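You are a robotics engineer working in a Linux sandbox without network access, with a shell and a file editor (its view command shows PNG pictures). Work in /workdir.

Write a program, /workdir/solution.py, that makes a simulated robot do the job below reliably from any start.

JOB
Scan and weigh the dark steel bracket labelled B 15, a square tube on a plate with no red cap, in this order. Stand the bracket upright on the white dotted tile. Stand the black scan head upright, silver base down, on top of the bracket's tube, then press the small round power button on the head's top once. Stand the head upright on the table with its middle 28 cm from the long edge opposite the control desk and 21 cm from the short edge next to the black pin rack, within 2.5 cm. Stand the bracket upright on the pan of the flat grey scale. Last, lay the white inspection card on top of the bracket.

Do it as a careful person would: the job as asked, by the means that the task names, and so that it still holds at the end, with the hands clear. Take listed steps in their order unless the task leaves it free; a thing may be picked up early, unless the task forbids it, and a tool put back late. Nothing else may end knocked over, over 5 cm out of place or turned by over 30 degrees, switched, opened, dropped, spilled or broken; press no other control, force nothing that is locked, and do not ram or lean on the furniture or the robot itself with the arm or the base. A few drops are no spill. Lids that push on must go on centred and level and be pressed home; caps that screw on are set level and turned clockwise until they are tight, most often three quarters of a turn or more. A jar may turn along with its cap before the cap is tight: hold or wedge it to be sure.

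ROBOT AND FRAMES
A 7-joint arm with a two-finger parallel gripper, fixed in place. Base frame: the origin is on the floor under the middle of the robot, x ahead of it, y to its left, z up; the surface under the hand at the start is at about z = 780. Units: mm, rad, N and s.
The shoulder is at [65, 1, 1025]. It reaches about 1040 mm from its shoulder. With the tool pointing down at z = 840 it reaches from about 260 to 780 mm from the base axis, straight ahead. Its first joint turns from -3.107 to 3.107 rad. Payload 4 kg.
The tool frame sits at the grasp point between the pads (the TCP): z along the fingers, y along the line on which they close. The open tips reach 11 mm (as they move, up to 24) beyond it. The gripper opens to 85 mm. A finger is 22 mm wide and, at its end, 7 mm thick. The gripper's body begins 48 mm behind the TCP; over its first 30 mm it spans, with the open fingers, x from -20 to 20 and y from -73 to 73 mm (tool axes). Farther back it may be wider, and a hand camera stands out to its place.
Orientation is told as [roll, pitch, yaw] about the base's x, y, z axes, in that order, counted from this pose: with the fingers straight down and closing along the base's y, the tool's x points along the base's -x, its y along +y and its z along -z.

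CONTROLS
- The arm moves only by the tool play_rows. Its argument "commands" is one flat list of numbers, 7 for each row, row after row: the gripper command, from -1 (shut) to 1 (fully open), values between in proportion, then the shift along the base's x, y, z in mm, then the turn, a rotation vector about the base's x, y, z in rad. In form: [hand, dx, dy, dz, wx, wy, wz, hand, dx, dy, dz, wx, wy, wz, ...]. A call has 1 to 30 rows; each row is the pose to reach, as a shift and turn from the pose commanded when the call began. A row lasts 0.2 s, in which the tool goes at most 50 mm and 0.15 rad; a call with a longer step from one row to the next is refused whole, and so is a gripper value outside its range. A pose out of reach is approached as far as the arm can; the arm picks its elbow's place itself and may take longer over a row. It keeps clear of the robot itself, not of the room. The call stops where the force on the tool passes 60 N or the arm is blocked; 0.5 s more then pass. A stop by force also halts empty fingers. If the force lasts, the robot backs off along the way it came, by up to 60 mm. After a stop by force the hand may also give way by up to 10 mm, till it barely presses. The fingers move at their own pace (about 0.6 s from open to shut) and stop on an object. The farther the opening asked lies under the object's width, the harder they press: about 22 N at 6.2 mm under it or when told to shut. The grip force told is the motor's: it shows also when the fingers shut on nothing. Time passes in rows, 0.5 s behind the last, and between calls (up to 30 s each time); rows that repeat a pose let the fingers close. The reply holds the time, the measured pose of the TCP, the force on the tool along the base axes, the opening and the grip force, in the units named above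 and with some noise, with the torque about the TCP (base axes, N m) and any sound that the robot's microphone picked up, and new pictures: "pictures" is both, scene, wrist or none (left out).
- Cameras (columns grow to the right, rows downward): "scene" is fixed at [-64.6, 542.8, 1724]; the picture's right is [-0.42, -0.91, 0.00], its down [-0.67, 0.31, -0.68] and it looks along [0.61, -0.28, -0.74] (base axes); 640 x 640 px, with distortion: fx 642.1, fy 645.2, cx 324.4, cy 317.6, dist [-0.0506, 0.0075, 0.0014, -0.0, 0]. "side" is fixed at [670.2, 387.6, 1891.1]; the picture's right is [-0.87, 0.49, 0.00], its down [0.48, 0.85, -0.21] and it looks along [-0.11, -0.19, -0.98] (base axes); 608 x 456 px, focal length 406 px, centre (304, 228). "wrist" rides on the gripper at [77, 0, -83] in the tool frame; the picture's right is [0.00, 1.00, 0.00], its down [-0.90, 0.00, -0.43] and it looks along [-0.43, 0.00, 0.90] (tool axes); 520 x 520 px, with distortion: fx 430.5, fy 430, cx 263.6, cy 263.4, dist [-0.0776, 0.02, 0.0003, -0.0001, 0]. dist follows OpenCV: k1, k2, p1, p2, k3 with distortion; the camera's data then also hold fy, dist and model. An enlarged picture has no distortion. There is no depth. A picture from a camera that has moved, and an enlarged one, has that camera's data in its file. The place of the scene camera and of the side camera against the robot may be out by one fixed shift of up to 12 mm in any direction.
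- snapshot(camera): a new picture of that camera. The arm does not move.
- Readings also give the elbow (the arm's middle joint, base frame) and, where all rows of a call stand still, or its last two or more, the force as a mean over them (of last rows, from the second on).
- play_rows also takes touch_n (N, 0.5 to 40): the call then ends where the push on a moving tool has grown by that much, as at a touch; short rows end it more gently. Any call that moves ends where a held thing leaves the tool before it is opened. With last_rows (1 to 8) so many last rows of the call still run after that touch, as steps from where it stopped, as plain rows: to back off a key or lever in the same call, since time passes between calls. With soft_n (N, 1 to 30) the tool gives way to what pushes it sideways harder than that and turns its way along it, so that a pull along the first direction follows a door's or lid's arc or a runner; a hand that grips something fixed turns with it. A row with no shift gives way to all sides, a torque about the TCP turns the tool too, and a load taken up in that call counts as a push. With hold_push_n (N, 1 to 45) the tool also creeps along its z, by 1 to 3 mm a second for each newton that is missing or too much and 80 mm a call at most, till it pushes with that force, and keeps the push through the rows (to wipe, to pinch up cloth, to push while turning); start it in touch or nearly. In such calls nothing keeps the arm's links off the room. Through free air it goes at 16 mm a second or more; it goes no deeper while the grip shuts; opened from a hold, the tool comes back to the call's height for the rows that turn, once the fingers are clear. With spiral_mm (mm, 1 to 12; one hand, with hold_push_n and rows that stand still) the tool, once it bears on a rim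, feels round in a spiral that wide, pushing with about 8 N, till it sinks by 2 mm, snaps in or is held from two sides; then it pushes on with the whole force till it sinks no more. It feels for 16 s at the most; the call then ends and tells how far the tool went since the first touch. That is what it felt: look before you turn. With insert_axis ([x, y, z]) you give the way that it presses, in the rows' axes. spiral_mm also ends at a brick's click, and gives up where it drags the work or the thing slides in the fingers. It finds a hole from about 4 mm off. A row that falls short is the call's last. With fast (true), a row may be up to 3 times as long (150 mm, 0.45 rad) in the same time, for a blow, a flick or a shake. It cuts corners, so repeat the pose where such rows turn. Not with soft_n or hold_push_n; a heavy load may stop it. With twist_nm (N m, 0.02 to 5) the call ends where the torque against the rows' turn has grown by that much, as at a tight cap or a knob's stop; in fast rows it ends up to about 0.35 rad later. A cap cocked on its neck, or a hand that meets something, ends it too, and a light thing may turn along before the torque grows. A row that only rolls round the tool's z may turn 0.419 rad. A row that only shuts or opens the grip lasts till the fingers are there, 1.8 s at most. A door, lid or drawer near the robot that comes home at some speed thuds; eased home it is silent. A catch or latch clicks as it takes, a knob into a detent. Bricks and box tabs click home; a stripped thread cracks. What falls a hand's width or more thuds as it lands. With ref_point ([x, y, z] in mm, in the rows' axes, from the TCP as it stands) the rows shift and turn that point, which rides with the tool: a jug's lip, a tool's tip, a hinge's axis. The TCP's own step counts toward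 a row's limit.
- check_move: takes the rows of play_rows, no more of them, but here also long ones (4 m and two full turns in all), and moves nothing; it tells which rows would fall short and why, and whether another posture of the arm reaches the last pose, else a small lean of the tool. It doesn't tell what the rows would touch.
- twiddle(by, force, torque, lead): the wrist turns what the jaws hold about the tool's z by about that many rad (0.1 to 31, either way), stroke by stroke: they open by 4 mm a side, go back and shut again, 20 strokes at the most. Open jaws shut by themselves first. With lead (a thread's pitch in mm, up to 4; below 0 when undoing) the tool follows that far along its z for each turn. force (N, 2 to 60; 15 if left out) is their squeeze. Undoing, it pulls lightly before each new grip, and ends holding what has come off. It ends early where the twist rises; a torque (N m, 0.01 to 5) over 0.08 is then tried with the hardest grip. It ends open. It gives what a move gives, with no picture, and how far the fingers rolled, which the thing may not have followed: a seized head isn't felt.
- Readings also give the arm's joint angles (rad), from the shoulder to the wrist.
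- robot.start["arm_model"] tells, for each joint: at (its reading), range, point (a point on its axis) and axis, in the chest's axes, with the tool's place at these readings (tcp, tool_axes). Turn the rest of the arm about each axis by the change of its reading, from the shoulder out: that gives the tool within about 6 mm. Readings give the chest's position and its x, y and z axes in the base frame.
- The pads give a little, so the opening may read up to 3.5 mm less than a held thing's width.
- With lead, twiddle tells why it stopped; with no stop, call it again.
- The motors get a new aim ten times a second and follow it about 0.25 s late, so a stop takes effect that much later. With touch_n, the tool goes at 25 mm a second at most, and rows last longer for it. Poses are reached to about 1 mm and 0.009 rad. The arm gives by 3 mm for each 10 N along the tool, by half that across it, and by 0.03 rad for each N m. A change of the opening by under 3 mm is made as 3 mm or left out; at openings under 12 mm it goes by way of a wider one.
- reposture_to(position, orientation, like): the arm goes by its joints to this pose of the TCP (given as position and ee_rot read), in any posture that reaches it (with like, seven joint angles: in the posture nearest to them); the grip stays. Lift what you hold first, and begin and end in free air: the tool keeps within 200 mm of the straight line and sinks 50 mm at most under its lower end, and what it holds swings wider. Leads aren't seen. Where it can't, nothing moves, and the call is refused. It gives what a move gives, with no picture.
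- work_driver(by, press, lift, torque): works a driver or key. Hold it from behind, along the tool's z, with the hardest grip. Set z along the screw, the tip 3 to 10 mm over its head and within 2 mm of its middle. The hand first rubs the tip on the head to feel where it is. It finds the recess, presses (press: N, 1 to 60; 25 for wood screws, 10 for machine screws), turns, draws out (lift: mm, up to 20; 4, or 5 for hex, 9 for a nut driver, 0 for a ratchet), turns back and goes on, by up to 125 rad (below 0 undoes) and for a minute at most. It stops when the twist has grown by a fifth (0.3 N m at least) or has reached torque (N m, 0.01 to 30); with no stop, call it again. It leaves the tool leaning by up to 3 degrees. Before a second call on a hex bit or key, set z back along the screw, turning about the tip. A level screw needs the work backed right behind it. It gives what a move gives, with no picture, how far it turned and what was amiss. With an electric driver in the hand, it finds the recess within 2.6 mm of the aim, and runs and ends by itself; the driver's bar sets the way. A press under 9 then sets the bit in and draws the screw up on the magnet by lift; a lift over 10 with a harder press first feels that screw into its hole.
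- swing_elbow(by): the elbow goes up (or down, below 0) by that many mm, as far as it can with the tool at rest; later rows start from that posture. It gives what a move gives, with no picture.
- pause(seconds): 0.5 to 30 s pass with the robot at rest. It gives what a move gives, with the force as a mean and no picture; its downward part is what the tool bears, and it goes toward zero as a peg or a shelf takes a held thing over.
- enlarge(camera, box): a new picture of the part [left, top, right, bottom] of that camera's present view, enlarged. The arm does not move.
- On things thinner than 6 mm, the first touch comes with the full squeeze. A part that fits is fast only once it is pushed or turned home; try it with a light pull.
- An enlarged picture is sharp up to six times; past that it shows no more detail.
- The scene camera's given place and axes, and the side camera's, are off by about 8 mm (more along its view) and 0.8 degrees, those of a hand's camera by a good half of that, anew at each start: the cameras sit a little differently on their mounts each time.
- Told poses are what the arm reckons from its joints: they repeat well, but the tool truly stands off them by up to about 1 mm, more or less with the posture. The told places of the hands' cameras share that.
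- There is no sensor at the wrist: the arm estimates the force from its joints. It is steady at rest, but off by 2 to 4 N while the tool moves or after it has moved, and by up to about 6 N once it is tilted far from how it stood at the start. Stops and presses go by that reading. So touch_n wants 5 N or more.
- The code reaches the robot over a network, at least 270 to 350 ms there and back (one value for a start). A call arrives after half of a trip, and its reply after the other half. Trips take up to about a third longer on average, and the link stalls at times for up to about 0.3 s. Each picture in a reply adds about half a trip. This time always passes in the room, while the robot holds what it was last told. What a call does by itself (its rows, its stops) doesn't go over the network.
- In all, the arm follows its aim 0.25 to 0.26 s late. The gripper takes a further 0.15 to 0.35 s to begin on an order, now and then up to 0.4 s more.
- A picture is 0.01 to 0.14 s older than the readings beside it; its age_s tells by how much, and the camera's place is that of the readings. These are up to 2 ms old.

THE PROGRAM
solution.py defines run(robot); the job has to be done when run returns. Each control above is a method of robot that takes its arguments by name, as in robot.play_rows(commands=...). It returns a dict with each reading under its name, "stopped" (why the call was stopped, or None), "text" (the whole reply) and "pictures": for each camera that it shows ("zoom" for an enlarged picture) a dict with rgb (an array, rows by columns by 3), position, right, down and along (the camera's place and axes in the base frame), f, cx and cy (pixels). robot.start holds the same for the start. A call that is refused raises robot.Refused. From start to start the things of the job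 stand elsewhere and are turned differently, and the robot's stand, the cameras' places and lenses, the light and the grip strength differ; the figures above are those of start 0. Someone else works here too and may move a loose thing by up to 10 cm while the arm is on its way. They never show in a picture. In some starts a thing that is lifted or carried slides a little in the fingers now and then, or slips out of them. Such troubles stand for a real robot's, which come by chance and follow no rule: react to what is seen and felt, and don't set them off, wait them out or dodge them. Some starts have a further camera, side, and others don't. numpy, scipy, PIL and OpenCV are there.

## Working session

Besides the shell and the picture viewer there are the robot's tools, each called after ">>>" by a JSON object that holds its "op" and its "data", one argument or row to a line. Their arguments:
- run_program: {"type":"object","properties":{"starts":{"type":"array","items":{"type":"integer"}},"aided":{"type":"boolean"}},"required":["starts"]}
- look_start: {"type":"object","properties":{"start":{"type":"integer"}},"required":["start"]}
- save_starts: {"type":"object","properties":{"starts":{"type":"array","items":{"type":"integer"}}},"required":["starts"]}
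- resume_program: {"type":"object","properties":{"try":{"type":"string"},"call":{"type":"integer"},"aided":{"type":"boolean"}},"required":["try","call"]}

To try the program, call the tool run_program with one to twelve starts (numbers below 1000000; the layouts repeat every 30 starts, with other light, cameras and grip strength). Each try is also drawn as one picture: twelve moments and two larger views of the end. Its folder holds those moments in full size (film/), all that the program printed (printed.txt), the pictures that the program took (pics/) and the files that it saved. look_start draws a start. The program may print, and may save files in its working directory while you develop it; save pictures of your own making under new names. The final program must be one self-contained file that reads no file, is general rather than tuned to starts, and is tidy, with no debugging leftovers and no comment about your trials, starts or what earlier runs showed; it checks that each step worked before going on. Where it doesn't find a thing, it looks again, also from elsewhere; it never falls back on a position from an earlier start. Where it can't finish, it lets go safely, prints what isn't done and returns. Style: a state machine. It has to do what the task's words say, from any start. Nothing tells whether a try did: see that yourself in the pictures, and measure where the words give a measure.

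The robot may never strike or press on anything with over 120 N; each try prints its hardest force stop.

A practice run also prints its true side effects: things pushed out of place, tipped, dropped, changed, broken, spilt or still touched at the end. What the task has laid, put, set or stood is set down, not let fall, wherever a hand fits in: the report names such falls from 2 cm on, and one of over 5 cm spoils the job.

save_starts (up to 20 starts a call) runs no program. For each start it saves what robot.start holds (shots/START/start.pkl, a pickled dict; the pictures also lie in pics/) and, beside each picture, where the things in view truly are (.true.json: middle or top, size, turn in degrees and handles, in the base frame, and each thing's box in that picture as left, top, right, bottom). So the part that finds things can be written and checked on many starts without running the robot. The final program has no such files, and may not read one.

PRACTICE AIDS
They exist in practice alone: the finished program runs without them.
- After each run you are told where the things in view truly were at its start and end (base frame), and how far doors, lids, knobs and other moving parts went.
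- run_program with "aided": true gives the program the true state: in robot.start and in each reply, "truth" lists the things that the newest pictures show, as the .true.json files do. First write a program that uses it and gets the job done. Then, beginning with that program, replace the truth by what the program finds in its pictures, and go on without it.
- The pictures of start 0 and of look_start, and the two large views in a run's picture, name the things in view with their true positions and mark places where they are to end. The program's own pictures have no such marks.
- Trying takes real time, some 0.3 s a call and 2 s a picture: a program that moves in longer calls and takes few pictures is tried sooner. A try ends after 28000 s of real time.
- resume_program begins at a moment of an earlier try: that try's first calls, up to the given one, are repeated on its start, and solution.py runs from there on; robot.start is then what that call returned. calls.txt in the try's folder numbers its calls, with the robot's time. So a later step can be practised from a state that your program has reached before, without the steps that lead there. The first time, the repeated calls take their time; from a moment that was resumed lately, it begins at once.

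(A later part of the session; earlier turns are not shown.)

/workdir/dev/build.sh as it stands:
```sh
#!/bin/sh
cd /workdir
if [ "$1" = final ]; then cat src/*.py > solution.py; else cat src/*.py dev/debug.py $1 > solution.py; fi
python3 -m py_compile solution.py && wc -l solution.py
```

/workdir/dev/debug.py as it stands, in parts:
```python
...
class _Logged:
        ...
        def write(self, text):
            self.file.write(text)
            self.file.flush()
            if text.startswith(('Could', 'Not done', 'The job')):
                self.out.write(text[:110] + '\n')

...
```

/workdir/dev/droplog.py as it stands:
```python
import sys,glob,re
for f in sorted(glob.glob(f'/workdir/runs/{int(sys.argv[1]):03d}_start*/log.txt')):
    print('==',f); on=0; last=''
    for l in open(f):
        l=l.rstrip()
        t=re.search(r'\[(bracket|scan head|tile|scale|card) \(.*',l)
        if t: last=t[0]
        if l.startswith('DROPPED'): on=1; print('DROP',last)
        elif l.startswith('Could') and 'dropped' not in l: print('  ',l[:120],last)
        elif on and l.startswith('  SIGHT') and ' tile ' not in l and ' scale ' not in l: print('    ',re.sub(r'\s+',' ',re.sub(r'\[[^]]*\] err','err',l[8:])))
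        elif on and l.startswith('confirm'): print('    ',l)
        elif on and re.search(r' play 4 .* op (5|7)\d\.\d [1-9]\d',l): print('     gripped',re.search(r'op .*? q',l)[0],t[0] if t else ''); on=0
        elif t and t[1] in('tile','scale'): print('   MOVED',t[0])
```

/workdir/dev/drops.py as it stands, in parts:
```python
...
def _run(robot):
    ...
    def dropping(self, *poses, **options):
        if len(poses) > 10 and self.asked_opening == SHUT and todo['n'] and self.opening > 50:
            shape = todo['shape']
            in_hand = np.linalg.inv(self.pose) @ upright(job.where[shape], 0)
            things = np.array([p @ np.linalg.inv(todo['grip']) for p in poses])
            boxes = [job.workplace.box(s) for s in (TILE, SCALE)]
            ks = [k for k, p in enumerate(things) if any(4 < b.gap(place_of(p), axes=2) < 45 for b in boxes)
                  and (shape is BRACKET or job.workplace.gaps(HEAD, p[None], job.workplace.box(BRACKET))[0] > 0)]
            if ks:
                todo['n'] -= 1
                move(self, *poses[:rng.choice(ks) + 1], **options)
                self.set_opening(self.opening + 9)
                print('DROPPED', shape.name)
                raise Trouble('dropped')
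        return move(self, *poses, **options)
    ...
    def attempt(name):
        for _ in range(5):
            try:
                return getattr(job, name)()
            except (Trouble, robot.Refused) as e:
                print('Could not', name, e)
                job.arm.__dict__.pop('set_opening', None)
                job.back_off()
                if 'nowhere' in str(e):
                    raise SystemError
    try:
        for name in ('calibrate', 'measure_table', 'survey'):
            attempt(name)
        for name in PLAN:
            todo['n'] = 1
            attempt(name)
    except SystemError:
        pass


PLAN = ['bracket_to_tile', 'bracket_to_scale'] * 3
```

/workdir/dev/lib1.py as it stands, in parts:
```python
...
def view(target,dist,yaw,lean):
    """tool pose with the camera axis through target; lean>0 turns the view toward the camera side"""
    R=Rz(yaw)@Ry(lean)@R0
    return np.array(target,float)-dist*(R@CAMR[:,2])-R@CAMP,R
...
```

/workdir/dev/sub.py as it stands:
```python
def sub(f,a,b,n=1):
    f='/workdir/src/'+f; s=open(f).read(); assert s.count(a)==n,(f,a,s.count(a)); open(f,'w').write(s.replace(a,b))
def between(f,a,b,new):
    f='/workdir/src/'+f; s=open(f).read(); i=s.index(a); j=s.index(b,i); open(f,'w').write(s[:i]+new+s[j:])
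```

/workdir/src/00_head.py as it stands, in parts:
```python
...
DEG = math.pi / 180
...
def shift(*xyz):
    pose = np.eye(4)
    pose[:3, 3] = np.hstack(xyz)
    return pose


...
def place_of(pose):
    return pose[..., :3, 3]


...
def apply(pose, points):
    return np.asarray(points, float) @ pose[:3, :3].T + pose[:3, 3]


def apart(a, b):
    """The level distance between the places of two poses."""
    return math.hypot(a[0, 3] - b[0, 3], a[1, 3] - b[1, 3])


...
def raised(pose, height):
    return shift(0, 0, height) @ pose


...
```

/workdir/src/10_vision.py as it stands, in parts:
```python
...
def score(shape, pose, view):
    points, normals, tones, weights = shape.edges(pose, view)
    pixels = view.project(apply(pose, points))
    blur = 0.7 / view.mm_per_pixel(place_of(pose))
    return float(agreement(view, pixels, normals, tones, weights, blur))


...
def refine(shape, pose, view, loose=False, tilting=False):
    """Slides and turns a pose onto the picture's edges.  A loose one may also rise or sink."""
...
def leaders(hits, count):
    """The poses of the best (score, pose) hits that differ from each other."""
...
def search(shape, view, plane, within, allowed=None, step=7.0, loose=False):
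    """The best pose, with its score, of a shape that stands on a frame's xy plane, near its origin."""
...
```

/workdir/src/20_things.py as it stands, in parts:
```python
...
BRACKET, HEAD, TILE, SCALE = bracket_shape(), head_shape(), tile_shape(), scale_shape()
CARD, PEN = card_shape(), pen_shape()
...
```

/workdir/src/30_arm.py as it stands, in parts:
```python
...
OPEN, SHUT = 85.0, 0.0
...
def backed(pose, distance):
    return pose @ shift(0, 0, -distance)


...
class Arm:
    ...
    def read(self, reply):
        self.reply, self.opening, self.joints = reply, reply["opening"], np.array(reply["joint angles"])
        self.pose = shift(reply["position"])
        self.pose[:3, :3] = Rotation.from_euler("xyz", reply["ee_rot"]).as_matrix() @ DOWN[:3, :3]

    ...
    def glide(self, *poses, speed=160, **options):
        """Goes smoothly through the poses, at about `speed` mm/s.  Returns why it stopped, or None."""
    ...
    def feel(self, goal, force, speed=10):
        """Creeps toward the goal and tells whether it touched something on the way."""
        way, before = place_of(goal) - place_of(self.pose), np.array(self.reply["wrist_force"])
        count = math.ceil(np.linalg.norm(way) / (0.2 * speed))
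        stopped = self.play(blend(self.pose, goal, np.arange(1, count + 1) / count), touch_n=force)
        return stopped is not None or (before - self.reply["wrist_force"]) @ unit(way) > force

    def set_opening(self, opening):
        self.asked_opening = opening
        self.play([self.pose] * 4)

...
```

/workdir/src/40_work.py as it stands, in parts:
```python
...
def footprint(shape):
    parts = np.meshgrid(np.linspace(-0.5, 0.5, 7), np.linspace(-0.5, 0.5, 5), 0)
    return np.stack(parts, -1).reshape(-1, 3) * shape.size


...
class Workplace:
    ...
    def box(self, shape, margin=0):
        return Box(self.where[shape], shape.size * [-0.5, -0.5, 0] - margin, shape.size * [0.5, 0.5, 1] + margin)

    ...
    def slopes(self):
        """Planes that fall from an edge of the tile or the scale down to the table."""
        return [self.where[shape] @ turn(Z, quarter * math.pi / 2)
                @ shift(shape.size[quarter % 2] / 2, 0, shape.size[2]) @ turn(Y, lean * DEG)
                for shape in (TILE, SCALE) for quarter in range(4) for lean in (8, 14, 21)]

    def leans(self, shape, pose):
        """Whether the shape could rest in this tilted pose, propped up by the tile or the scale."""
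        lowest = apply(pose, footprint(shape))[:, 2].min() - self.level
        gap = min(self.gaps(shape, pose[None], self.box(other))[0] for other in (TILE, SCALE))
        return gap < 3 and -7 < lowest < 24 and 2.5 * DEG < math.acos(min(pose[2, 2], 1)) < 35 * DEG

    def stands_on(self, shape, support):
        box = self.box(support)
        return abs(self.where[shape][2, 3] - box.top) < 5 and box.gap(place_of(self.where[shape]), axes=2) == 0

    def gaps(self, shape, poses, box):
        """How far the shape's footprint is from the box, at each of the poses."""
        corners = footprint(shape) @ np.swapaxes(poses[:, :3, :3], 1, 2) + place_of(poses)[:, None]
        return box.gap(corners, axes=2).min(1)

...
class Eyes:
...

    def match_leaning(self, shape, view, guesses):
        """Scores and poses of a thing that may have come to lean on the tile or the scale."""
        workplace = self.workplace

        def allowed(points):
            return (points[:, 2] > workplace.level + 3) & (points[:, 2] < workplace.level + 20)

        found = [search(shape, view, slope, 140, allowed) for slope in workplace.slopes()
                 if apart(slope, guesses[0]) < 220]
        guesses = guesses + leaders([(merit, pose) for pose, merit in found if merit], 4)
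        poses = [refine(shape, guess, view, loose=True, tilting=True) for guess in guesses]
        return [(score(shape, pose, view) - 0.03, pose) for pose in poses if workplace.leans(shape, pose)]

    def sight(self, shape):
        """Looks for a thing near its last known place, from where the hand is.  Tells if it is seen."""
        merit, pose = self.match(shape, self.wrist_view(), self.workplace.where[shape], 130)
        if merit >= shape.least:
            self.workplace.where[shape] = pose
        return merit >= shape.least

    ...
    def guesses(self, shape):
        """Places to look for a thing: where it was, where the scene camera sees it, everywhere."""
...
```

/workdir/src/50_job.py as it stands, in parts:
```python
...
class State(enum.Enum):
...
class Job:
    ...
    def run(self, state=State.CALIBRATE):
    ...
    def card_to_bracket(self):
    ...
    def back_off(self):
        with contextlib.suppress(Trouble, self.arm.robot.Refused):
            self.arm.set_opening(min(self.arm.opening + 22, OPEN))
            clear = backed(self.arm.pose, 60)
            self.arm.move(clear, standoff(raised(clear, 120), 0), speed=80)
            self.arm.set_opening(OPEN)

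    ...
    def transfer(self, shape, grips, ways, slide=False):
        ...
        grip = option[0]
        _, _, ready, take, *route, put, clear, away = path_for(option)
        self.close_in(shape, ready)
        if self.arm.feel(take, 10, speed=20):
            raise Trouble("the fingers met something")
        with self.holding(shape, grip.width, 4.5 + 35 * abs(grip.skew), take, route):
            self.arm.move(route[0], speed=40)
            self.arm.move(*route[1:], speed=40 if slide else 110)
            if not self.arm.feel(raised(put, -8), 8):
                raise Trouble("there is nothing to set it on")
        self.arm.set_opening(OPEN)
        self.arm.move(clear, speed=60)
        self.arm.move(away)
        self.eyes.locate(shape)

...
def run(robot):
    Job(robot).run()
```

```bash
cd /workdir; cat > /tmp/e1.py <<'EOF'
exec(open('/workdir/dev/sub.py').read())
between('40_work.py','''    def match_leaning(self''','''    def sight(self''','''    def match_leaning(self, shape, view, guesses):
        """Scores and poses of a thing that may have come to lean on the tile or the scale."""
        workplace, hits = self.workplace, []

        def allowed(points):
            return (points[:, 2] > workplace.level + 3) & (points[:, 2] < workplace.level + 20)

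        found = [search(shape, view, slope, 140, allowed) for slope in workplace.slopes()
                 if apart(slope, guesses[0]) < 220]
        for guess in guesses + leaders([(merit, pose) for pose, merit in found if merit], 4):
            pose = refine(shape, guess, view, loose=True, tilting=True)
            hover, ray = workplace.hover(shape, pose), place_of(pose) - place_of(view.pose)
            if abs(hover) < 11:
                pose = refine(shape, shift(-hover * ray / ray[2]) @ pose, view, tilting=True)
            if workplace.leans(shape, pose):
                hits.append((score(shape, pose, view) - 0.03, pose))
        return hits

''')
between('40_work.py','''    def leans(self''','''    def stands_on(self''','''    def hover(self, shape, pose):
        """How far the shape's lowest corner is over the table."""
        return apply(pose, footprint(shape))[:, 2].min() - self.level

    def leans(self, shape, pose):
        """Whether the shape could rest in this tilted pose, propped up by the tile or the scale."""
        gap = min(self.gaps(shape, pose[None], self.box(other))[0] for other in (TILE, SCALE))
        tilt = math.acos(min(pose[2, 2], 1))
        return gap < 3 and -5 < self.hover(shape, pose) < 24 and 2.5 * DEG < tilt < 35 * DEG

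''')
sub('50_job.py','if not self.arm.feel(raised(put, -8), 8):','if not self.arm.feel(raised(put, -12), 8):')
EOF
python3 /tmp/e1.py; python3 - <<'EOF'
s=open('/workdir/dev/drops.py').read()
s=s.replace("and todo['n'] and self.opening > 50:","and todo['n']:")
s=s.replace("""            if ks:
""","""            if shape is HEAD:
                ks = [k for k, p in enumerate(things) if job.workplace.gaps(HEAD, p[None], job.workplace.box(BRACKET))[0] > 0 and k > 3]
            if shape is CARD:
                ks = [k for k, p in enumerate(things) if any(b.gap(place_of(p), axes=2) < 25 for b in boxes) and apart(p, job.where[BRACKET]) > 80]
            if ks:
""")
s=s.replace("self.set_opening(self.opening + 9)","self.set_opening(min(self.opening + 9, OPEN))\n                if shape is CARD:\n                    self.glide(backed(self.pose, 40), speed=200)")
s=s.replace("""        for name in PLAN:
            todo['n'] = 1
            attempt(name)
""","""        for name, todo['n'] in PLAN:
            attempt(name)
        for _ in range(3):
            todo['n'] = 1
            print('CARD ROUND')
            while attempt('card_to_edge') is State.CARD_TO_EDGE:
                pass
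            with contextlib.suppress(Trouble):
                job.card_to_bracket()
            job.arm.__dict__.pop('set_opening', None)
            job.back_off()
        job.run(State.CARD_TO_EDGE)
""")
s=s.replace("PLAN = ['bracket_to_tile', 'bracket_to_scale'] * 3","PLAN = [('bracket_to_tile', 1), ('head_to_bracket', 1), ('head_to_table', 2), ('bracket_to_scale', 1)]")
s=s.replace("if 'nowhere' in str(e):","if 'nowhere' in str(e) or 'from there' in str(e):")
open('/workdir/dev/drops.py','w').write(s)
EOF
sh dev/build.sh dev/drops.py
```

```text
1615 solution.py
```

>>> {"op": "run_program", "data": {
  "starts": [126,139,141,149],
  "aided": true
}}

```text
start 126: the program ran to its end; ended at 1038 s after 396 calls; force stops 0; side effects: none; picture: runs/023_start126/film.png
truly, at the start (base frame, mm): welded bracket middle [404.0, 55.0, 815.0], turned -135.0 degrees; calibration tile middle [342.0, 301.0, 788.0], turned -33.0 degrees; black scan head middle [579.0, 78.0, 868.0], turned -90.0 degrees; scan head power button middle [598.0, 30.0, 923.0], slid to -0.0 (shut 0.0, open 2.0); welding table top top [715.0, 440.0, 780.0], turned 180.0 degrees; parts scale pan top [634.0, 362.0, 798.0], turned 180.0 degrees; index card middle [604.0, 552.0, 781.0], turned -180.0 degrees; pack catch lever middle [579.0, 89.0, 964.0], turned to 0.0 degrees (shut 0.0, open 90.0); battery pack middle [579.0, 116.0, 939.0], turned -90.0 degrees
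truly, at the end (base frame, mm): welded bracket middle [633.0, 359.0, 833.0], turned -124.0 degrees; calibration tile middle [342.0, 301.0, 788.0], turned -33.0 degrees; black scan head middle [552.0, -19.0, 868.0], turned -130.0 degrees; scan head power button middle [535.0, -69.0, 923.0], slid to -0.0 (shut 0.0, open 2.0); welding table top top [715.0, 440.0, 780.0], turned 180.0 degrees; parts scale pan top [634.0, 362.0, 798.0], turned 180.0 degrees; index card middle [521.0, 443.0, 794.0], turned 159.0 degrees; parts scale tare button middle [579.0, 466.0, 799.0], slid to -0.0 (shut 0.0, open 2.0)
truly, parts that move: scan head power button slides from 0 (shut) to 2 (open) mm: -0 at the start, -0 to -0 on the way, -0 at the end; pack catch lever turns from 0 (shut) to 90 (open) degrees: 0 at the start, 0 to 0 on the way, 0 at the end; parts scale tare button slides from 0 (shut) to 2 (open) mm: -0 at the start, -0 to -0 on the way, -0 at the end; emergency stop button slides from 0 (shut) to 8 (open) mm: 0 at the start, 0 to 0 on the way, 0 at the end; reset button slides from 0 (shut) to 4 (open) mm: -0 at the start, -0 to -0 on the way, -0 at the end; far clamp lever turns from 0 (shut) to 90 (open) degrees: 0 at the start, 0 to 0 on the way, 0 at the end; near clamp lever turns from 0 (shut) to 90 (open) degrees: 0 at the start, 0 to 0 on the way, 0 at the end
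Could not
Could not
Could not
Could not
Could not
Could not
Could not

start 139: the program ran to its end; ended at 675 s after 271 calls; force stops 0; side effects: none; picture: runs/023_start139/film.png
truly, at the start (base frame, mm): welded bracket middle [354.0, 35.0, 815.0], turned -2.0 degrees; calibration tile middle [270.0, 284.0, 788.0], turned 56.0 degrees; black scan head middle [611.0, 180.0, 868.0], turned -90.0 degrees; scan head power button middle [630.0, 132.0, 923.0], slid to -0.0 (shut 0.0, open 2.0); welding table top top [665.0, 390.0, 780.0], turned 180.0 degrees; parts scale pan top [700.0, 378.0, 798.0], turned 180.0 degrees; index card middle [544.0, 598.0, 781.0], turned 137.0 degrees; pack catch lever middle [611.0, 191.0, 964.0], turned to 0.0 degrees (shut 0.0, open 90.0)
truly, at the end (base frame, mm): welded bracket middle [707.0, 379.0, 833.0], turned -2.0 degrees; calibration tile middle [270.0, 284.0, 788.0], turned 56.0 degrees; black scan head middle [503.0, -69.0, 868.0], turned -115.0 degrees; scan head power button middle [499.0, -121.0, 923.0], slid to -0.0 (shut 0.0, open 2.0); welding table top top [665.0, 390.0, 780.0], turned 180.0 degrees; parts scale pan top [700.0, 378.0, 798.0], turned 180.0 degrees; index card middle [582.0, 458.0, 793.0], turned 175.0 degrees; parts scale tare button middle [645.0, 482.0, 799.0], slid to -0.0 (shut 0.0, open 2.0)
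truly, parts that move: scan head power button slides from 0 (shut) to 2 (open) mm: -0 at the start, -0 to -0 on the way, -0 at the end; pack catch lever turns from 0 (shut) to 90 (open) degrees: 0 at the start, 0 to 0 on the way, 0 at the end; parts scale tare button slides from 0 (shut) to 2 (open) mm: -0 at the start, -0 to -0 on the way, -0 at the end; emergency stop button slides from 0 (shut) to 8 (open) mm: 0 at the start, 0 to 0 on the way, 0 at the end; reset button slides from 0 (shut) to 4 (open) mm: -0 at the start, -0 to -0 on the way, -0 at the end; hatch down button slides from 0 (shut) to 4 (open) mm: -0 at the start, -0 to -0 on the way, -0 at the end; near clamp lever turns from 0 (shut) to 90 (open) degrees: 0 at the start, 0 to 0 on the way, 0 at the end; far clamp lever turns from 0 (shut) to 90 (open) degrees: 0 at the start, 0 to 0 on the way, 0 at the end
Could not
Could not
Could not
Could not
Could not
Could not

start 141: the program ran to its end; ended at 925 s after 317 calls; force stops 0; side effects: none; picture: runs/023_start141/film.png
truly, at the start (base frame, mm): welded bracket middle [432.0, -99.0, 815.0], turned -63.0 degrees; calibration tile middle [439.0, 190.0, 788.0], turned 108.0 degrees; black scan head middle [586.0, 5.0, 868.0], turned -90.0 degrees; scan head power button middle [605.0, -43.0, 923.0], slid to -0.0 (shut 0.0, open 2.0); welding table top top [615.0, 390.0, 780.0], turned 180.0 degrees; parts scale pan top [650.0, 224.0, 798.0], turned 180.0 degrees; index card middle [457.0, 472.0, 781.0], turned -158.0 degrees; pack catch lever middle [586.0, 16.0, 964.0], turned to 0.0 degrees (shut 0.0, open 90.0); battery pack middle [586.0, 43.0, 939.0], turned -90.0 degrees; parts scale middle [650.0,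 242.0, 789.0], turned 180.0 degrees; parts scale tare button middle [595.0, 328.0, 799.0], slid to -0.0 (shut 0.0, open 2.0); large go gauge pin middle [755.0, -30.0, 817.0], turned 180.0 degrees; large no-go gauge pin middle [755.0, -84.0, 817.0], turned -160.0 degrees
truly, at the end (base frame, mm): welded bracket middle [652.0, 221.0, 833.0], turned -66.0 degrees; calibration tile middle [438.0, 189.0, 788.0], turned 107.0 degrees; black scan head middle [493.0, -60.0, 868.0], turned -92.0 degrees; scan head power button middle [510.0, -110.0, 923.0], slid to -0.0 (shut 0.0, open 2.0); welding table top top [615.0, 390.0, 780.0], turned 180.0 degrees; parts scale pan top [650.0, 224.0, 798.0], turned 180.0 degrees; index card middle [527.0, 315.0, 792.0], turned 151.0 degrees; parts scale tare button middle [596.0, 328.0, 799.0], slid to -0.0 (shut 0.0, open 2.0); parts scale middle [650.0, 242.0, 789.0], turned 180.0 degrees; battery pack middle [495.0, -22.0, 939.0], turned -92.0 degrees
truly, parts that move: scan head power button slides from 0 (shut) to 2 (open) mm: -0 at the start, -0 to -0 on the way, -0 at the end; pack catch lever turns from 0 (shut) to 90 (open) degrees: 0 at the start, 0 to 0 on the way, 0 at the end; parts scale tare button slides from 0 (shut) to 2 (open) mm: -0 at the start, -0 to -0 on the way, -0 at the end; emergency stop button slides from 0 (shut) to 8 (open) mm: 0 at the start, 0 to 0 on the way, 0 at the end; near clamp arm turns from 0 (shut) to 55 (open) degrees: -0.3 at the start, -0.3 to -0.3 on the way, -0.3 at the end; far clamp lever turns from 0 (shut) to 90 (open) degrees: 0 at the start, 0 to 0 on the way, 0 at the end; reset button slides from 0 (shut) to 4 (open) mm: -0 at the start, -0 to -0 on the way, -0 at the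 end; hatch down button slides from 0 (shut) to 4 (open) mm: -0 at the start, -0 to -0 on the way, -0 at the end
Could not
Could not
Could not
Could not
Could not
Could not
Could not
Could not
Could not
Could not

start 149: the program ran to its end; ended at 900 s after 349 calls; force stops 0; side effects: none; picture: runs/023_start149/film.png
truly, at the start (base frame, mm): welded bracket middle [293.0, -30.0, 815.0], turned 119.0 degrees; calibration tile middle [263.0, 337.0, 788.0], turned 14.0 degrees; black scan head middle [612.0, 39.0, 868.0], turned -90.0 degrees; scan head power button middle [631.0, -9.0, 923.0], slid to -0.0 (shut 0.0, open 2.0); welding table top top [615.0, 390.0, 780.0], turned 180.0 degrees; parts scale pan top [534.0, 312.0, 798.0], turned 180.0 degrees; index card middle [440.0, 568.0, 781.0], turned -175.0 degrees; pack catch lever middle [612.0, 50.0, 964.0], turned to 0.0 degrees (shut 0.0, open 90.0); battery pack middle [612.0, 77.0, 939.0], turned -90.0 degrees
truly, at the end (base frame, mm): welded bracket middle [530.0, 321.0, 833.0], turned 124.0 degrees; calibration tile middle [263.0, 337.0, 788.0], turned 14.0 degrees; black scan head middle [453.0, -68.0, 868.0], turned -115.0 degrees; scan head power button middle [450.0, -120.0, 923.0], slid to -0.0 (shut 0.0, open 2.0); welding table top top [615.0, 390.0, 780.0], turned 180.0 degrees; parts scale pan top [534.0, 312.0, 798.0], turned 180.0 degrees; index card middle [438.0, 401.0, 797.0], turned 151.0 degrees; parts scale tare button middle [479.0, 416.0, 799.0], slid to -0.0 (shut 0.0, open 2.0)
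truly, parts that move: scan head power button slides from 0 (shut) to 2 (open) mm: -0 at the start, -0 to -0 on the way, -0 at the end; pack catch lever turns from 0 (shut) to 90 (open) degrees: 0 at the start, 0 to 0 on the way, 0 at the end; parts scale tare button slides from 0 (shut) to 2 (open) mm: -0 at the start, -0 to -0 on the way, -0 at the end; near clamp arm turns from 0 (shut) to 55 (open) degrees: -0.3 at the start, -0.3 to -0.3 on the way, -0.3 at the end; emergency stop button slides from 0 (shut) to 8 (open) mm: 0 at the start, 0 to 0 on the way, 0 at the end; reset button slides from 0 (shut) to 4 (open) mm: -0 at the start, -0 to -0 on the way, -0 at the end; hatch down button slides from 0 (shut) to 4 (open) mm: -0 at the start, -0 to -0 on the way, -0 at the end
Could not
Could not
Could not
Could not
Could not
Could not
```

```bash
cd /workdir; sed -i "s/elif on and l.startswith('confirm'): print('    ',l)/elif on and l.startswith('confirm'): print('    ',l)\n        elif on and 'hold_push_n' in l and ' play 3 ' not in l: print('     slid',last); on=0/" dev/droplog.py; python3 dev/droplog.py 23 | cut -c1-200 | awk '/^    /{printf "%s |", $0; next}{printf "\n%s", $0}' | sed -E 's/ +/ /g; s/(bracket|scan head|card) (130|270) //g' | cut -c1-420
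```

```text
== /workdir/runs/023_start126/log.txt
DROP [bracket (377.0, 205.0, 824.0, -131.0, 13)] 0.59 err [-5.8 4.6 14.2] 0.1 | 0.63 err [-5.3 6. 12.7] -0.6 | 0.58 err [-3.9 7. 13.1] -0.2 | confirm bracket 0.63 0.4 | gripped op 55.9 30.0 q |
DROP [scan head (299.0, -7.0, 868.0, -79.0, 0)] 0.63 err [ 0.5 -0.5 0. ] 0.5 | 0.77 err [-0.5 1.7 0. ] 0.1 | 0.68 err [-0.2 1.8 0. ] 0.2 | confirm scan head 0.54 0.4 | gripped op 74.0 30.0 q |
DROP [scan head (538.0, 18.0, 868.0, -130.0, 0)] 0.83 err [0.5 0.6 0. ] 0.0 | 0.93 err [0.5 0.7 0. ] 0.1 | 0.88 err [0.5 0.8 0. ] 0.0 | confirm scan head 0.7 0.3 | gripped op 74.0 29.3 q |
DROP [scan head (543.0, 8.0, 868.0, -129.0, 0)] 0.92 err [0.4 1.5 0. ] -0.0 | 0.88 err [0.4 1. 0. ] -0.2 | confirm scan head 0.7 0.2 | gripped op 74.0 29.8 q |
DROP [bracket (438.0, 306.0, 825.0, -124.0, 14)] 0.65 err [-6.6 3.9 15.7] 0.3 | 0.67 err [-9.2 1.1 13.2] 0.3 | 0.67 err [-9.7 -0.3 14.8] 0.8 | confirm bracket 0.55 0.5 | gripped op 55.9 29.4 q |
DROP [card (542.0, 431.0, 798.0, 149.0, 14)] 0.49 MISSED err [-1.4 3.5 24.7] 3.0 | 0.89 err [ 0.6 -0.3 19.3] 0.3 | 0.87 err [ 0.2 -0.1 20.6] 0.2 | 0.90 err [ 0.4 -0. 20.3] 0.3 | confirm card 0.66 0.1 | slid [card (505.0, 429.0, 792.0, 150.0, 9)] |
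 Could not card_to_edge the card is not where it was seen [card (483.0, 431.0, 790.0, 151.0, 8)]
DROP [card (521.0, 443.0, 794.0, 159.0, 11)] 0.63 MISSED err [ 0.7 0.1 16.1] 0.2 | 0.88 err [ 0.2 0.3 16. ] 0.2 |
 Could not card_to_edge the card can't be slid from there without pressing or pushing something [card (521.0, 443.0, 794.0, 159.0, 11)]
== /workdir/runs/023_start139/log.txt
DROP [bracket (305.0, 179.0, 824.0, -2.0, 13)] 0.70 err [-0.3 9.5 10.7] -0.0 | 0.66 err [-0.7 11.2 12.5] -0.2 | confirm bracket 0.62 0.5 | 0.75 err [-0.8 -1. -0.4] 0.0 | 0.65 err [-1. -0.7 -0.4] 0.1 | 0.92 err [ 0.2 0. -0.4] -0.3 | 0.83 err [-0.2 -1.1 -0.4] 0.0 | confirm scan head 0.57 1.9 | gripped op 73.9 26.4 q |
DROP [scan head (482.0, 40.0, 868.0, -88.0, 0)] 0.64 err [ 0.3 0.8 -0.4] 0.1 | 0.91 err [-0.6 -0.1 -0.4] -0.5 | 0.83 err [-1. -0.2 -0.4] -0.2 | confirm scan head 0.57 0.9 | gripped op 73.9 25.9 q |
DROP [scan head (520.0, 127.0, 868.0, -107.0, 0)] 0.87 err [-0.4 -0.4 -0.4] 0.1 | 0.91 err [-0.8 -0.6 -0.4] 0.3 | 0.87 err [-0.6 0.3 -0.4] 0.5 | confirm scan head 0.59 0.9 | gripped op 73.9 26.9 q |
DROP [scan head (518.0, 47.0, 868.0, -115.0, 0)] 0.85 err [ 0.2 -0.1 -0.4] -0.1 | 0.91 err [-0.5 0. -0.4] -0.1 | 0.85 err [-0.4 0.9 -0.4] -0.1 | confirm scan head 0.6 0.4 | gripped op 74.5 26.0 q |
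DROP [bracket (576.0, 351.0, 826.0, -3.0, 12)] 0.66 err [ 8.6 1.6 12. ] -0.5 | 0.72 err [ 8.5 1.8 10.3] -0.2 | confirm bracket 0.63 0.8 | gripped op 56.0 26.6 q |
DROP [card (582.0, 458.0, 793.0, 175.0, 11)] 0.65 err [-0.2 1.4 14.9] -0.1 |
 Could not card_to_edge the card can't be slid from there without pressing or pushing something [card (582.0, 458.0, 793.0, 175.0, 11)]
== /workdir/runs/023_start141/log.txt
DROP [bracket (382.0, 111.0, 825.0, -67.0, 14)] 0.40 MISSED err [ 5.2 3.8 -0.8] 2.2 | 0.53 err [10.3 4.5 10.8] 0.1 | 0.50 err [15.2 7. 15. ] -0.1 | 0.59 err [ 8.3 3.6 11.8] -0.1 | confirm bracket 0.06 8.0 |
 Could not bracket_to_tile the bracket is not where it was seen [bracket (364.0, 52.0, 815.0, -66.0, 0)] [tile (438.0, 188.0, 788.0, 107.0, 0)] 0.48 err [ 0.6 -0.8 -0.8] 178.6 | 0.80 err [-0.6 -0.5 -0.8] 0.6 | 0.67 err [ 1. -0.8 -0.8] 0.3 | 0.68 err [ 0.6 -0.7 -0.8] 0.2 | confirm bracket 0.67 1.1 | gripped op 59.9 22.5 q |
DROP [scan head (327.0, -3.0, 868.0, -83.0, 0)] 0.73 err [ 0.9 0.1 -0.8] -0.3 | 0.79 err [ 0.5 0.7 -0.8] 0.3 | 0.89 err [ 0.8 0.5 -0.8] 0.4 | 0.83 err [ 0.6 0.4 -0.8] 0.4 | confirm scan head 0.57 0.6 | gripped op 74.4 20.7 q |
DROP [scan head (587.0, 78.0, 877.0, -92.0, 11)] 0.76 err [ 0.5 14.1 18.3] -0.2 | 0.43 MISSED err [-1.4 5.7 4.2] 1.8 | 0.80 err [ 0.6 7.8 18.3] -0.4 | 0.53 err [ 0.9 16.6 19.4] -0.3 | confirm scan head 0.25 6.3 |
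 Could not head_to_table the scan head is not where it was seen [scan head (587.0, 78.0, 877.0, -92.0, 11)] 0.77 err [ 0.9 15.8 18.4] -0.3 | 0.46 err [2.8 1.1 8.2] -2.6 | 0.78 err [ 0.8 15.1 19.6] -0.2 | 0.77 err [ 1.2 12.3 17.2] -0.4 | 0.45 MISSED err [2.2 1.9 7.8] -2.5 | 0.76 err [ 0.1 13.1 16.9] -0.1 | 0.52 err [-2.9 2.5 9. ] 1.7 |
 Could not head_to_table the scan head is not where it was seen [scan head (587.0, 78.0, 877.0, -92.0, 11)] 0.79 err [ 0.3 12.9 15.6] 0.0 | 0.78 err [ 1.4 11.9 15.3] -0.5 | 0.50 err [-4.5 1. 7.5] 2.4 | 0.77 err [ 0.6 14.5 19.5] -0.2 | 0.79 err [ 1.2 14. 16.9] -0.4 | 0.51 err [-3.5 1.4 7.9] 2.4 |
 Could not head_to_table the scan head is not where it was seen [scan head (587.0, 78.0, 877.0, -92.0, 11)] 0.78 err [ 0.7 15.5 20. ] -0.3 | 0.79 err [ 1. 13. 17.1] -0.3 | 0.43 MISSED err [-2.7 6. 4.2] 3.4 | 0.75 err [ 0.9 17.2 19.7] -0.2 | 0.54 err [ 1.7 5.1 11.2] -1.2 | confirm scan head 0.44 4.8 | gripped op 74.4 22.5 q |
DROP [scan head (493.0, -60.0, 868.0, -92.0, 0)] 0.74 err [ 1.3 -1.2 -0.8] 0.2 | 0.66 err [ 1.3 -2.8 -0.8] 0.1 | confirm bracket 0.68 1.6 | gripped op 55.9 22.5 q |
DROP [bracket (513.0, 191.0, 832.0, -66.0, 1)] 0.51 err [ 8.6 -16.9 8.1] -180.0 | 0.47 err [ 0.7 -2.3 -4.6] -0.2 | 0.62 err [ 2.8 -5.5 1. ] 0.1 | 0.51 err [ 3.1 -6.2 1.8] 0.1 | confirm bracket 0.49 3.7 | gripped op 55.9 22.8 q |
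DROP [card (546.0, 315.0, 879.0, 147.0, 34)] 0.71 err [ 0.6 0.4 14.5] 0.3 |
 Could not card_to_edge the card can't be slid from there without pressing or pushing something [card (527.0, 315.0, 792.0, 151.0, 10)]
== /workdir/runs/023_start149/log.txt
DROP [bracket (270.0, 252.0, 826.0, 125.0, 10)] 0.63 err [-1.8 4.1 6.8] -0.5 | 0.69 err [-2.6 4.5 12.3] -0.1 | 0.65 err [-1.1 3. 13. ] -0.3 | 0.64 err [-0.5 2. 11.5] -0.2 | confirm bracket 0.62 0.4 | gripped op 56.0 27.8 q |
DROP [scan head (306.0, 117.0, 868.0, -74.0, 0)] 0.64 err [0.2 0.3 0.8] -0.4 | 0.86 err [-0.2 1. 0.8] -0.1 | 0.76 err [-0.6 -0. 0.8] 0.0 | confirm scan head 0.68 1.6 | gripped op 73.9 27.4 q |
DROP [scan head (369.0, 108.0, 868.0, -89.0, 0)] 0.94 err [-0.1 1. 0.8] -0.2 | 0.79 err [-0.9 1.8 0.8] -0.1 | confirm scan head 0.67 0.2 | gripped op 73.9 26.8 q |
DROP [scan head (386.0, 72.0, 868.0, -85.0, 0)] 0.90 err [-1. 0.8 0.8] -0.3 | 0.92 err [-0.9 0.7 0.8] 0.2 | 0.77 err [-1.2 0.5 0.8] 0.2 | confirm scan head 0.68 1.0 | gripped op 73.9 28.0 q |
DROP [bracket (335.0, 340.0, 827.0, 129.0, 12)] 0.65 err [-6. -3.2 16. ] -0.8 | 0.57 err [-5.6 -3.9 12.6] 0.5 | confirm bracket 0.57 0.2 | gripped op 56.0 27.7 q |
DROP [card (417.0, 424.0, 884.0, 154.0, 30)] 0.80 err [ 0.2 0.3 13.5] -0.4 | 0.90 err [-0.3 -1. 13.1] -0.6 | 0.90 err [-0.5 -0.7 13.3] -0.5 | confirm card 0.69 0.4 | slid [card (375.0, 441.0, 781.0, 170.0, 0)] |
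DROP [card (438.0, 401.0, 797.0, 151.0, 13)] 0.74 err [ 0.5 -0.1 19.9] -0.3 |
 Could not card_to_edge the card can't be slid from there without pressing or pushing something [card (438.0, 401.0, 797.0, 151.0, 13)]
```

```bash
cd /workdir; wc -l src/*.py; cat dev/build.sh; cat src/00_head.py src/10_vision.py
```

```text
   99 src/00_head.py
  235 src/10_vision.py
   72 src/20_things.py
  281 src/30_arm.py
  302 src/40_work.py
  416 src/50_job.py
 1405 total
#!/bin/sh
cd /workdir
if [ "$1" = final ]; then cat src/*.py > solution.py; else cat src/*.py dev/debug.py $1 > solution.py; fi
python3 -m py_compile solution.py && wc -l solution.py
"""Scan and weigh bracket B 15.

The job runs as a state machine (class Job).  Things are found by matching edge models of
their shapes to the camera pictures; moves are chosen among many candidates by simulating the
arm.  Units are mm, rad and N in the robot's base frame.  Poses are 4 x 4 matrices.
"""
import collections
import contextlib
import enum
import itertools
import math

import cv2
import numpy as np
from scipy.optimize import least_squares
from scipy.spatial.transform import Rotation

X, Y, Z = np.eye(3)
DEG = math.pi / 180


class Trouble(Exception):
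    """A step did not work as planned; the state machine decides what comes next."""


class OutOfReach(Trouble):
    """No way of doing a step is within the arm's reach."""


# ------------------------------------------------------------------------------ geometry

def shift(*xyz):
    pose = np.eye(4)
    pose[:3, 3] = np.hstack(xyz)
    return pose


def turn(axis, angle=1.0):
    pose = np.eye(4)
    pose[:3, :3] = cv2.Rodrigues(np.asarray(axis, float) * angle)[0]
    return pose


def stand(x, y, z, yaw):
    """The pose of an upright thing with the middle of its foot at x, y, z."""
    return shift(x, y, z) @ turn(Z, yaw)


def place_of(pose):
    return pose[..., :3, 3]


def yaw_of(pose):
    return math.atan2(pose[1, 0], pose[0, 0])


def upright(pose, level):
    return stand(*place_of(pose)[:2], level, yaw_of(pose))


def wrap(angle, period=2 * math.pi):
    return (angle + period / 2) % period - period / 2


def apply(pose, points):
    return np.asarray(points, float) @ pose[:3, :3].T + pose[:3, 3]


def apart(a, b):
    """The level distance between the places of two poses."""
    return math.hypot(a[0, 3] - b[0, 3], a[1, 3] - b[1, 3])


def differs(a, b):
    return apart(a, b) > 10 or abs(wrap(yaw_of(a) - yaw_of(b))) > 6 * DEG


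def raised(pose, height):
    return shift(0, 0, height) @ pose


def unit(v):
    return v / (np.linalg.norm(v, axis=-1, keepdims=True) + 1e-12)


def turn_between(a, b):
    """The rotation vector, in base axes, that turns pose a into pose b."""
    return Rotation.from_matrix(b[:3, :3] @ a[:3, :3].T).as_rotvec()


def blend(a, b, parts):
    """Poses on the straight way from a to b, at the given parts of the way."""
    parts = np.asarray(parts, float)[:, None]
    poses = np.tile(np.eye(4), (len(parts), 1, 1))
    poses[:, :3, :3] = Rotation.from_rotvec(parts * turn_between(a, b)).as_matrix() @ a[:3, :3]
    poses[:, :3, 3] = place_of(a) + parts * (place_of(b) - place_of(a))
    return poses


# -------------------------------------------------------------------------------- pictures

class View:
    """An undistorted picture and its camera.  `mount` corrects the camera's told pose."""

    def __init__(self, picture, mount=np.eye(4)):
        self.f, self.centre = picture["f"], np.array([picture["cx"], picture["cy"]])
        self.rgb = np.ascontiguousarray(picture["rgb"])
        if "dist" in picture:
            lens = np.array([[self.f, 0, self.centre[0]], [0, self.f, self.centre[1]], [0, 0, 1]])
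            told = lens.copy()
            told[1, 1] = picture.get("fy", self.f)
            self.rgb = cv2.undistort(self.rgb, told, np.array(picture["dist"], float), None, lens)
        axes = np.array([picture["right"], picture["down"], picture["along"]], float).T
        self.told = shift(picture["position"])
        self.told[:3, :3] = Rotation.from_matrix(axes).as_matrix()
        self.pose = self.told @ mount
        self.grey = cv2.cvtColor(self.rgb, cv2.COLOR_RGB2GRAY).astype(np.float32)
        self.clear = np.zeros(self.grey.shape, np.uint8)
        self.clear[3:-3, 3:-3] = 1
        self._slopes = {}

    def project(self, points):
        local = (points - place_of(self.pose)) @ self.pose[:3, :3]
        return self.f * local[..., :2] / np.maximum(local[..., 2:], 1.0) + self.centre

    def mm_per_pixel(self, point):
        return np.linalg.norm(point - place_of(self.pose)) / self.f

    def cover(self, points):
        """Marks the part of the picture that these points enclose as hidden."""
        hull = cv2.convexHull(np.clip(self.project(points), -4000, 4000).astype(np.int32))
        cv2.fillConvexPoly(self.clear, hull, 0)

    def shows(self, points):
        return sample(self.clear, self.project(points), cv2.INTER_NEAREST) > 0

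    def slopes(self, blur):
        """The gradient of the log brightness, scaled to read an edge's contrast."""
        blur = 1.25 ** round(math.log(max(blur, 0.8), 1.25))
        if blur not in self._slopes:
            smooth = cv2.GaussianBlur(np.log(self.grey + 15), (0, 0), blur)
            gain = math.sqrt(2 * math.pi * (blur ** 2 + 1)) / 8
            self._slopes[blur] = np.dstack([cv2.Sobel(smooth, -1, 1, 0), cv2.Sobel(smooth, -1, 0, 1)]) * gain
        return self._slopes[blur]


def sample(image, pixels, how=cv2.INTER_LINEAR):
    grid = np.asarray(pixels, np.float32)
    form = grid.shape[:-1] + image.shape[2:]
    return cv2.remap(image, grid.reshape(len(grid), -1, 2), None, how).reshape(form) if grid.size else np.zeros(form)


class Shape:
    """A thing's edges as short samples in its own frame, and the solids that may hide them."""

    def __init__(self, name, size, least):
        """least: the lowest score at which the thing counts as seen."""
        self.name, self.size, self.least = name, np.array(size, float), least
        self.solids, self._rows = [], []

    def line(self, a, b, faces, outward, tone=0, weight=1.0, fine=False):
        """An edge between two faces.  tone: +1 if it is lighter within, -1 if darker, else 0."""
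        a, b = np.array(a, float), np.array(b, float)
        count = max(1, round(np.linalg.norm(b - a) / 7))
        for part in (np.arange(count) + 0.5) / count:
            self._rows.append(np.hstack([a + part * (b - a), unit(b - a), *faces, outward, tone, weight, fine]))

    def patch(self, middle, half_a, half_b, corner=0.0, **style):
        """A rectangle on the face that looks along half_a x half_b."""
        face = unit(np.cross(half_a, half_b))
        for out, along in ((half_a, half_b), (-half_a, half_b), (half_b, half_a), (-half_b, half_a)):
            along = along - corner * unit(along)
            self.line(middle + out - along, middle + out + along, (face, face), unit(out), **style)

    def disc(self, middle, radius, count, **style):
        for angle in np.arange(count) * 2 * math.pi / count:
            out, along = turn(Z, angle)[:3, :2].T
            self.line(middle + radius * out - along, middle + radius * out + along, (Z, Z), out, **style)

    def block(self, low, high, corner=0.0, **style):
        low, high = np.array(low, float), np.array(high, float)
        self.solids.append((low + 1, high - 1))
        middle, half = (low + high) / 2, np.diag(high - low) / 2
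        for axis, side_a, side_b in itertools.product(range(3), (-1, 1), (-1, 1)):
            a, b = side_a * half[axis - 1], side_b * half[axis - 2]
            along = half[axis] - (corner * unit(half[axis]) if axis < 2 else 0)
            if axis < 2 or corner < 6:
                self.line(middle + a + b - along, middle + a + b + along, (unit(a), unit(b)),
                          unit(a) + unit(b), **style)

    def finish(self):
        rows = np.array(self._rows)
        self.points, self.along, self.face_a, self.face_b, self.outward = np.split(rows[:, :15], 5, axis=1)
        self.tone, self.weight, self.fine = rows[:, 15], rows[:, 16], rows[:, 17] > 0
        return self

    def edges(self, pose, view, fine=True):
        """The samples that face the view: own points, outward picture normals, tones, weights."""
        sight = apply(np.linalg.inv(pose), place_of(view.pose)) - self.points
        front_a = np.sum(unit(sight) * self.face_a, 1) > 0.05
        front_b = np.sum(unit(sight) * self.face_b, 1) > 0.05
        crease = front_a & front_b & np.any(self.face_a != self.face_b, 1)
        seen = (front_a | front_b) & (fine | ~self.fine)
        sight = np.where(np.abs(sight) < 1e-6, 1e-6, sight)
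        for low, high in self.solids:
            near, far = (low - self.points) / sight, (high - self.points) / sight
            seen &= np.maximum(np.minimum(near, far).max(1), 0) > np.maximum(near, far).min(1)
        points = self.points[seen]
        pixels, ahead, outside = view.project(
            apply(pose, [points, points + self.along[seen], points + self.outward[seen]]))
        normals = unit(ahead - pixels)[:, ::-1] * [1, -1]
        normals *= np.where(np.sum(normals * (outside - pixels), 1) < 0, -1, 1)[:, None]
        return points, normals, (self.tone * ~crease)[seen], (self.weight * np.where(crease, 0.25, 1))[seen]


def agreement(view, pixels, normals, tones, weights, blur):
    """How well the picture has the expected edges at these pixels, from 0 to 1."""
    slopes = sample(view.slopes(blur), pixels)
    across = slopes[..., 0] * normals[:, 0] + slopes[..., 1] * normals[:, 1]
    match = across ** 2 / (slopes[..., 0] ** 2 + slopes[..., 1] ** 2 + 0.07 ** 2)
    match = match ** 2 * (across * tones <= 0)
    match[sample(view.clear, pixels, cv2.INTER_NEAREST) == 0] = 0.2
    return match @ weights / max(weights.sum(), 10)


def score(shape, pose, view):
    points, normals, tones, weights = shape.edges(pose, view)
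    pixels = view.project(apply(pose, points))
    blur = 0.7 / view.mm_per_pixel(place_of(pose))
    return float(agreement(view, pixels, normals, tones, weights, blur))


def snap(shape, pose, view, reach):
    """Pairs the shape's samples with the picture's edges up to `reach` mm from them."""
    points, normals, tones, weights = shape.edges(pose, view, fine=reach < 4)
    pixels = view.project(apply(pose, points))
    span = max(reach / view.mm_per_pixel(place_of(pose)), 1.5)
    steps = np.linspace(-span, span, 25)
    slopes = sample(view.slopes(span / 5), pixels[:, None] + steps[:, None] * normals[:, None])
    across = np.sum(slopes * normals[:, None], 2)
    strength = np.where(tones[:, None] == 0, np.abs(across), -tones[:, None] * across)
    peaks = np.zeros(strength.shape, bool)
    peaks[:, 1:-1] = (strength[:, 1:-1] >= strength[:, :-2]) & (strength[:, 1:-1] > strength[:, 2:])
    merit = peaks * np.clip(strength, 0, 0.5) * (1 - 0.6 * (steps / span) ** 2)
    best = merit.argmax(1)
    weights = weights * np.minimum(merit.max(1) / 0.2, 1) * view.shows(apply(pose, points))
    good = weights > 0.1
    targets = pixels + steps[best][:, None] * normals
    return points[good], targets[good], normals[good], weights[good]


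def misfit(pairs, pose, view):
    points, targets, normals, _ = pairs
    return np.sum((view.project(apply(pose, points)) - targets) * normals, 1)


def refine(shape, pose, view, loose=False, tilting=False):
    """Slides and turns a pose onto the picture's edges.  A loose one may also rise or sink."""
    def nudged(step):
        return shift(step[:3] * [1, 1, loose]) @ pose @ turn(step[3:] * [tilting, tilting, 1], 0.02)

    for reach in (9, 6, 3.5, 2.5, 2) if loose else (2, 1.5):
        pairs = snap(shape, pose, view, reach)
        if len(pairs[0]) < 10:
            break
        for _ in range(3):
            errors = misfit(pairs, pose, view)
            rates = np.array([misfit(pairs, nudged(step), view) - errors for step in np.eye(6)]).T
            usual = max(reach / 3 / view.mm_per_pixel(place_of(pose)), 0.5)
            weighted = rates.T * pairs[3] / (1 + (errors / usual) ** 2)
            pose = nudged(np.linalg.solve(weighted @ rates + 0.05 * np.eye(6), -weighted @ errors))
    return pose


def level_grid(count, step):
    ticks = (np.arange(count) - (count - 1) / 2) * step
    return np.stack(np.meshgrid(ticks, ticks, 0), -1).reshape(-1, 3)


def best_shift(shape, pose, view, shifts, step):
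    """The score and pose of the best of these shifts, which lie `step` mm apart."""
    fine = step < 4
    points, normals, tones, weights = (a[::2 - fine].astype(np.float32) for a in shape.edges(pose, view, fine))
    local = ((shifts @ view.pose[:3, :3]).astype(np.float32)[:, None]
             + apply(np.linalg.inv(view.pose) @ pose, points).astype(np.float32))
    pixels = local[..., :2] * (np.float32(view.f) / local[..., 2:]) + view.centre.astype(np.float32)
    scores = agreement(view, pixels, normals, tones, weights, 0.5 * step / view.mm_per_pixel(place_of(pose)))
    return scores.max(), shift(shifts[scores.argmax()]) @ pose


def leaders(hits, count):
    """The poses of the best (score, pose) hits that differ from each other."""
    poses = []
    for _, pose in sorted(hits, key=lambda hit: -hit[0]):
        if all(apart(pose, other) > 9 or abs(wrap(yaw_of(pose) - yaw_of(other))) > 0.2 for other in poses):
            poses.append(pose)
        if len(poses) == count:
            break
    return poses


def settle(shape, guesses, view, loose=False):
    """The best pose within a few mm and degrees of any of the guesses, and its score."""
    hits = [best_shift(shape, guess @ turn(Z, angle), view, level_grid(9, 1.8), 2.2)
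            for guess in guesses for angle in np.arange(-3, 4) * 4.5 / max(shape.size[:2])]
    poses = [refine(shape, pose, view, loose) for pose in (guesses if loose else leaders(hits, 4))]
    return max(((pose, score(shape, pose, view)) for pose in poses), key=lambda hit: hit[1], default=(None, 0.0))


def search(shape, view, plane, within, allowed=None, step=7.0, loose=False):
    """The best pose, with its score, of a shape that stands on a frame's xy plane, near its origin."""
    block = level_grid(20, step) @ plane[:3, :3].T
    yaws = np.linspace(0, 2 * math.pi, math.ceil(2.4 * max(shape.size[:2]) / step), endpoint=False)
    hits = []
    for centre in level_grid(math.ceil(within / (10 * step)), 20 * step):
        places = apply(plane, centre) + block
        good = view.shows(places + shape.size[2] / 2 * Z)
        shifts = block[good & allowed(places) if allowed else good]
        if len(shifts):
            hits += [best_shift(shape, plane @ stand(*centre, yaw), view, shifts, step) for yaw in yaws]
    return settle(shape, leaders(hits, 16), view, loose)


def dark_spots(view, pose, spots, radius):
    """Pairs the dark spots of a level face with their middles in the picture."""
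    around = np.stack(np.meshgrid(*[np.linspace(-radius, radius, 19)] * 2, 0), -1).reshape(-1, 3)
    around, middles = around[np.linalg.norm(around, axis=1) <= radius], spots
    for _ in range(3):
        light = sample(view.grey, view.project(apply(pose, middles[:, None] + around)))
        ground, darkest = np.percentile(light, [60, 0], axis=1)[..., None]
        dark = np.maximum(0.75 * ground + 0.25 * darkest - light, 1e-6)
        middles = middles + dark @ around / dark.sum(1, keepdims=True)
    good = (ground - darkest > 40)[:, 0] & view.shows(apply(pose, middles))
    return spots[good], view.project(apply(pose, middles[good]))
```

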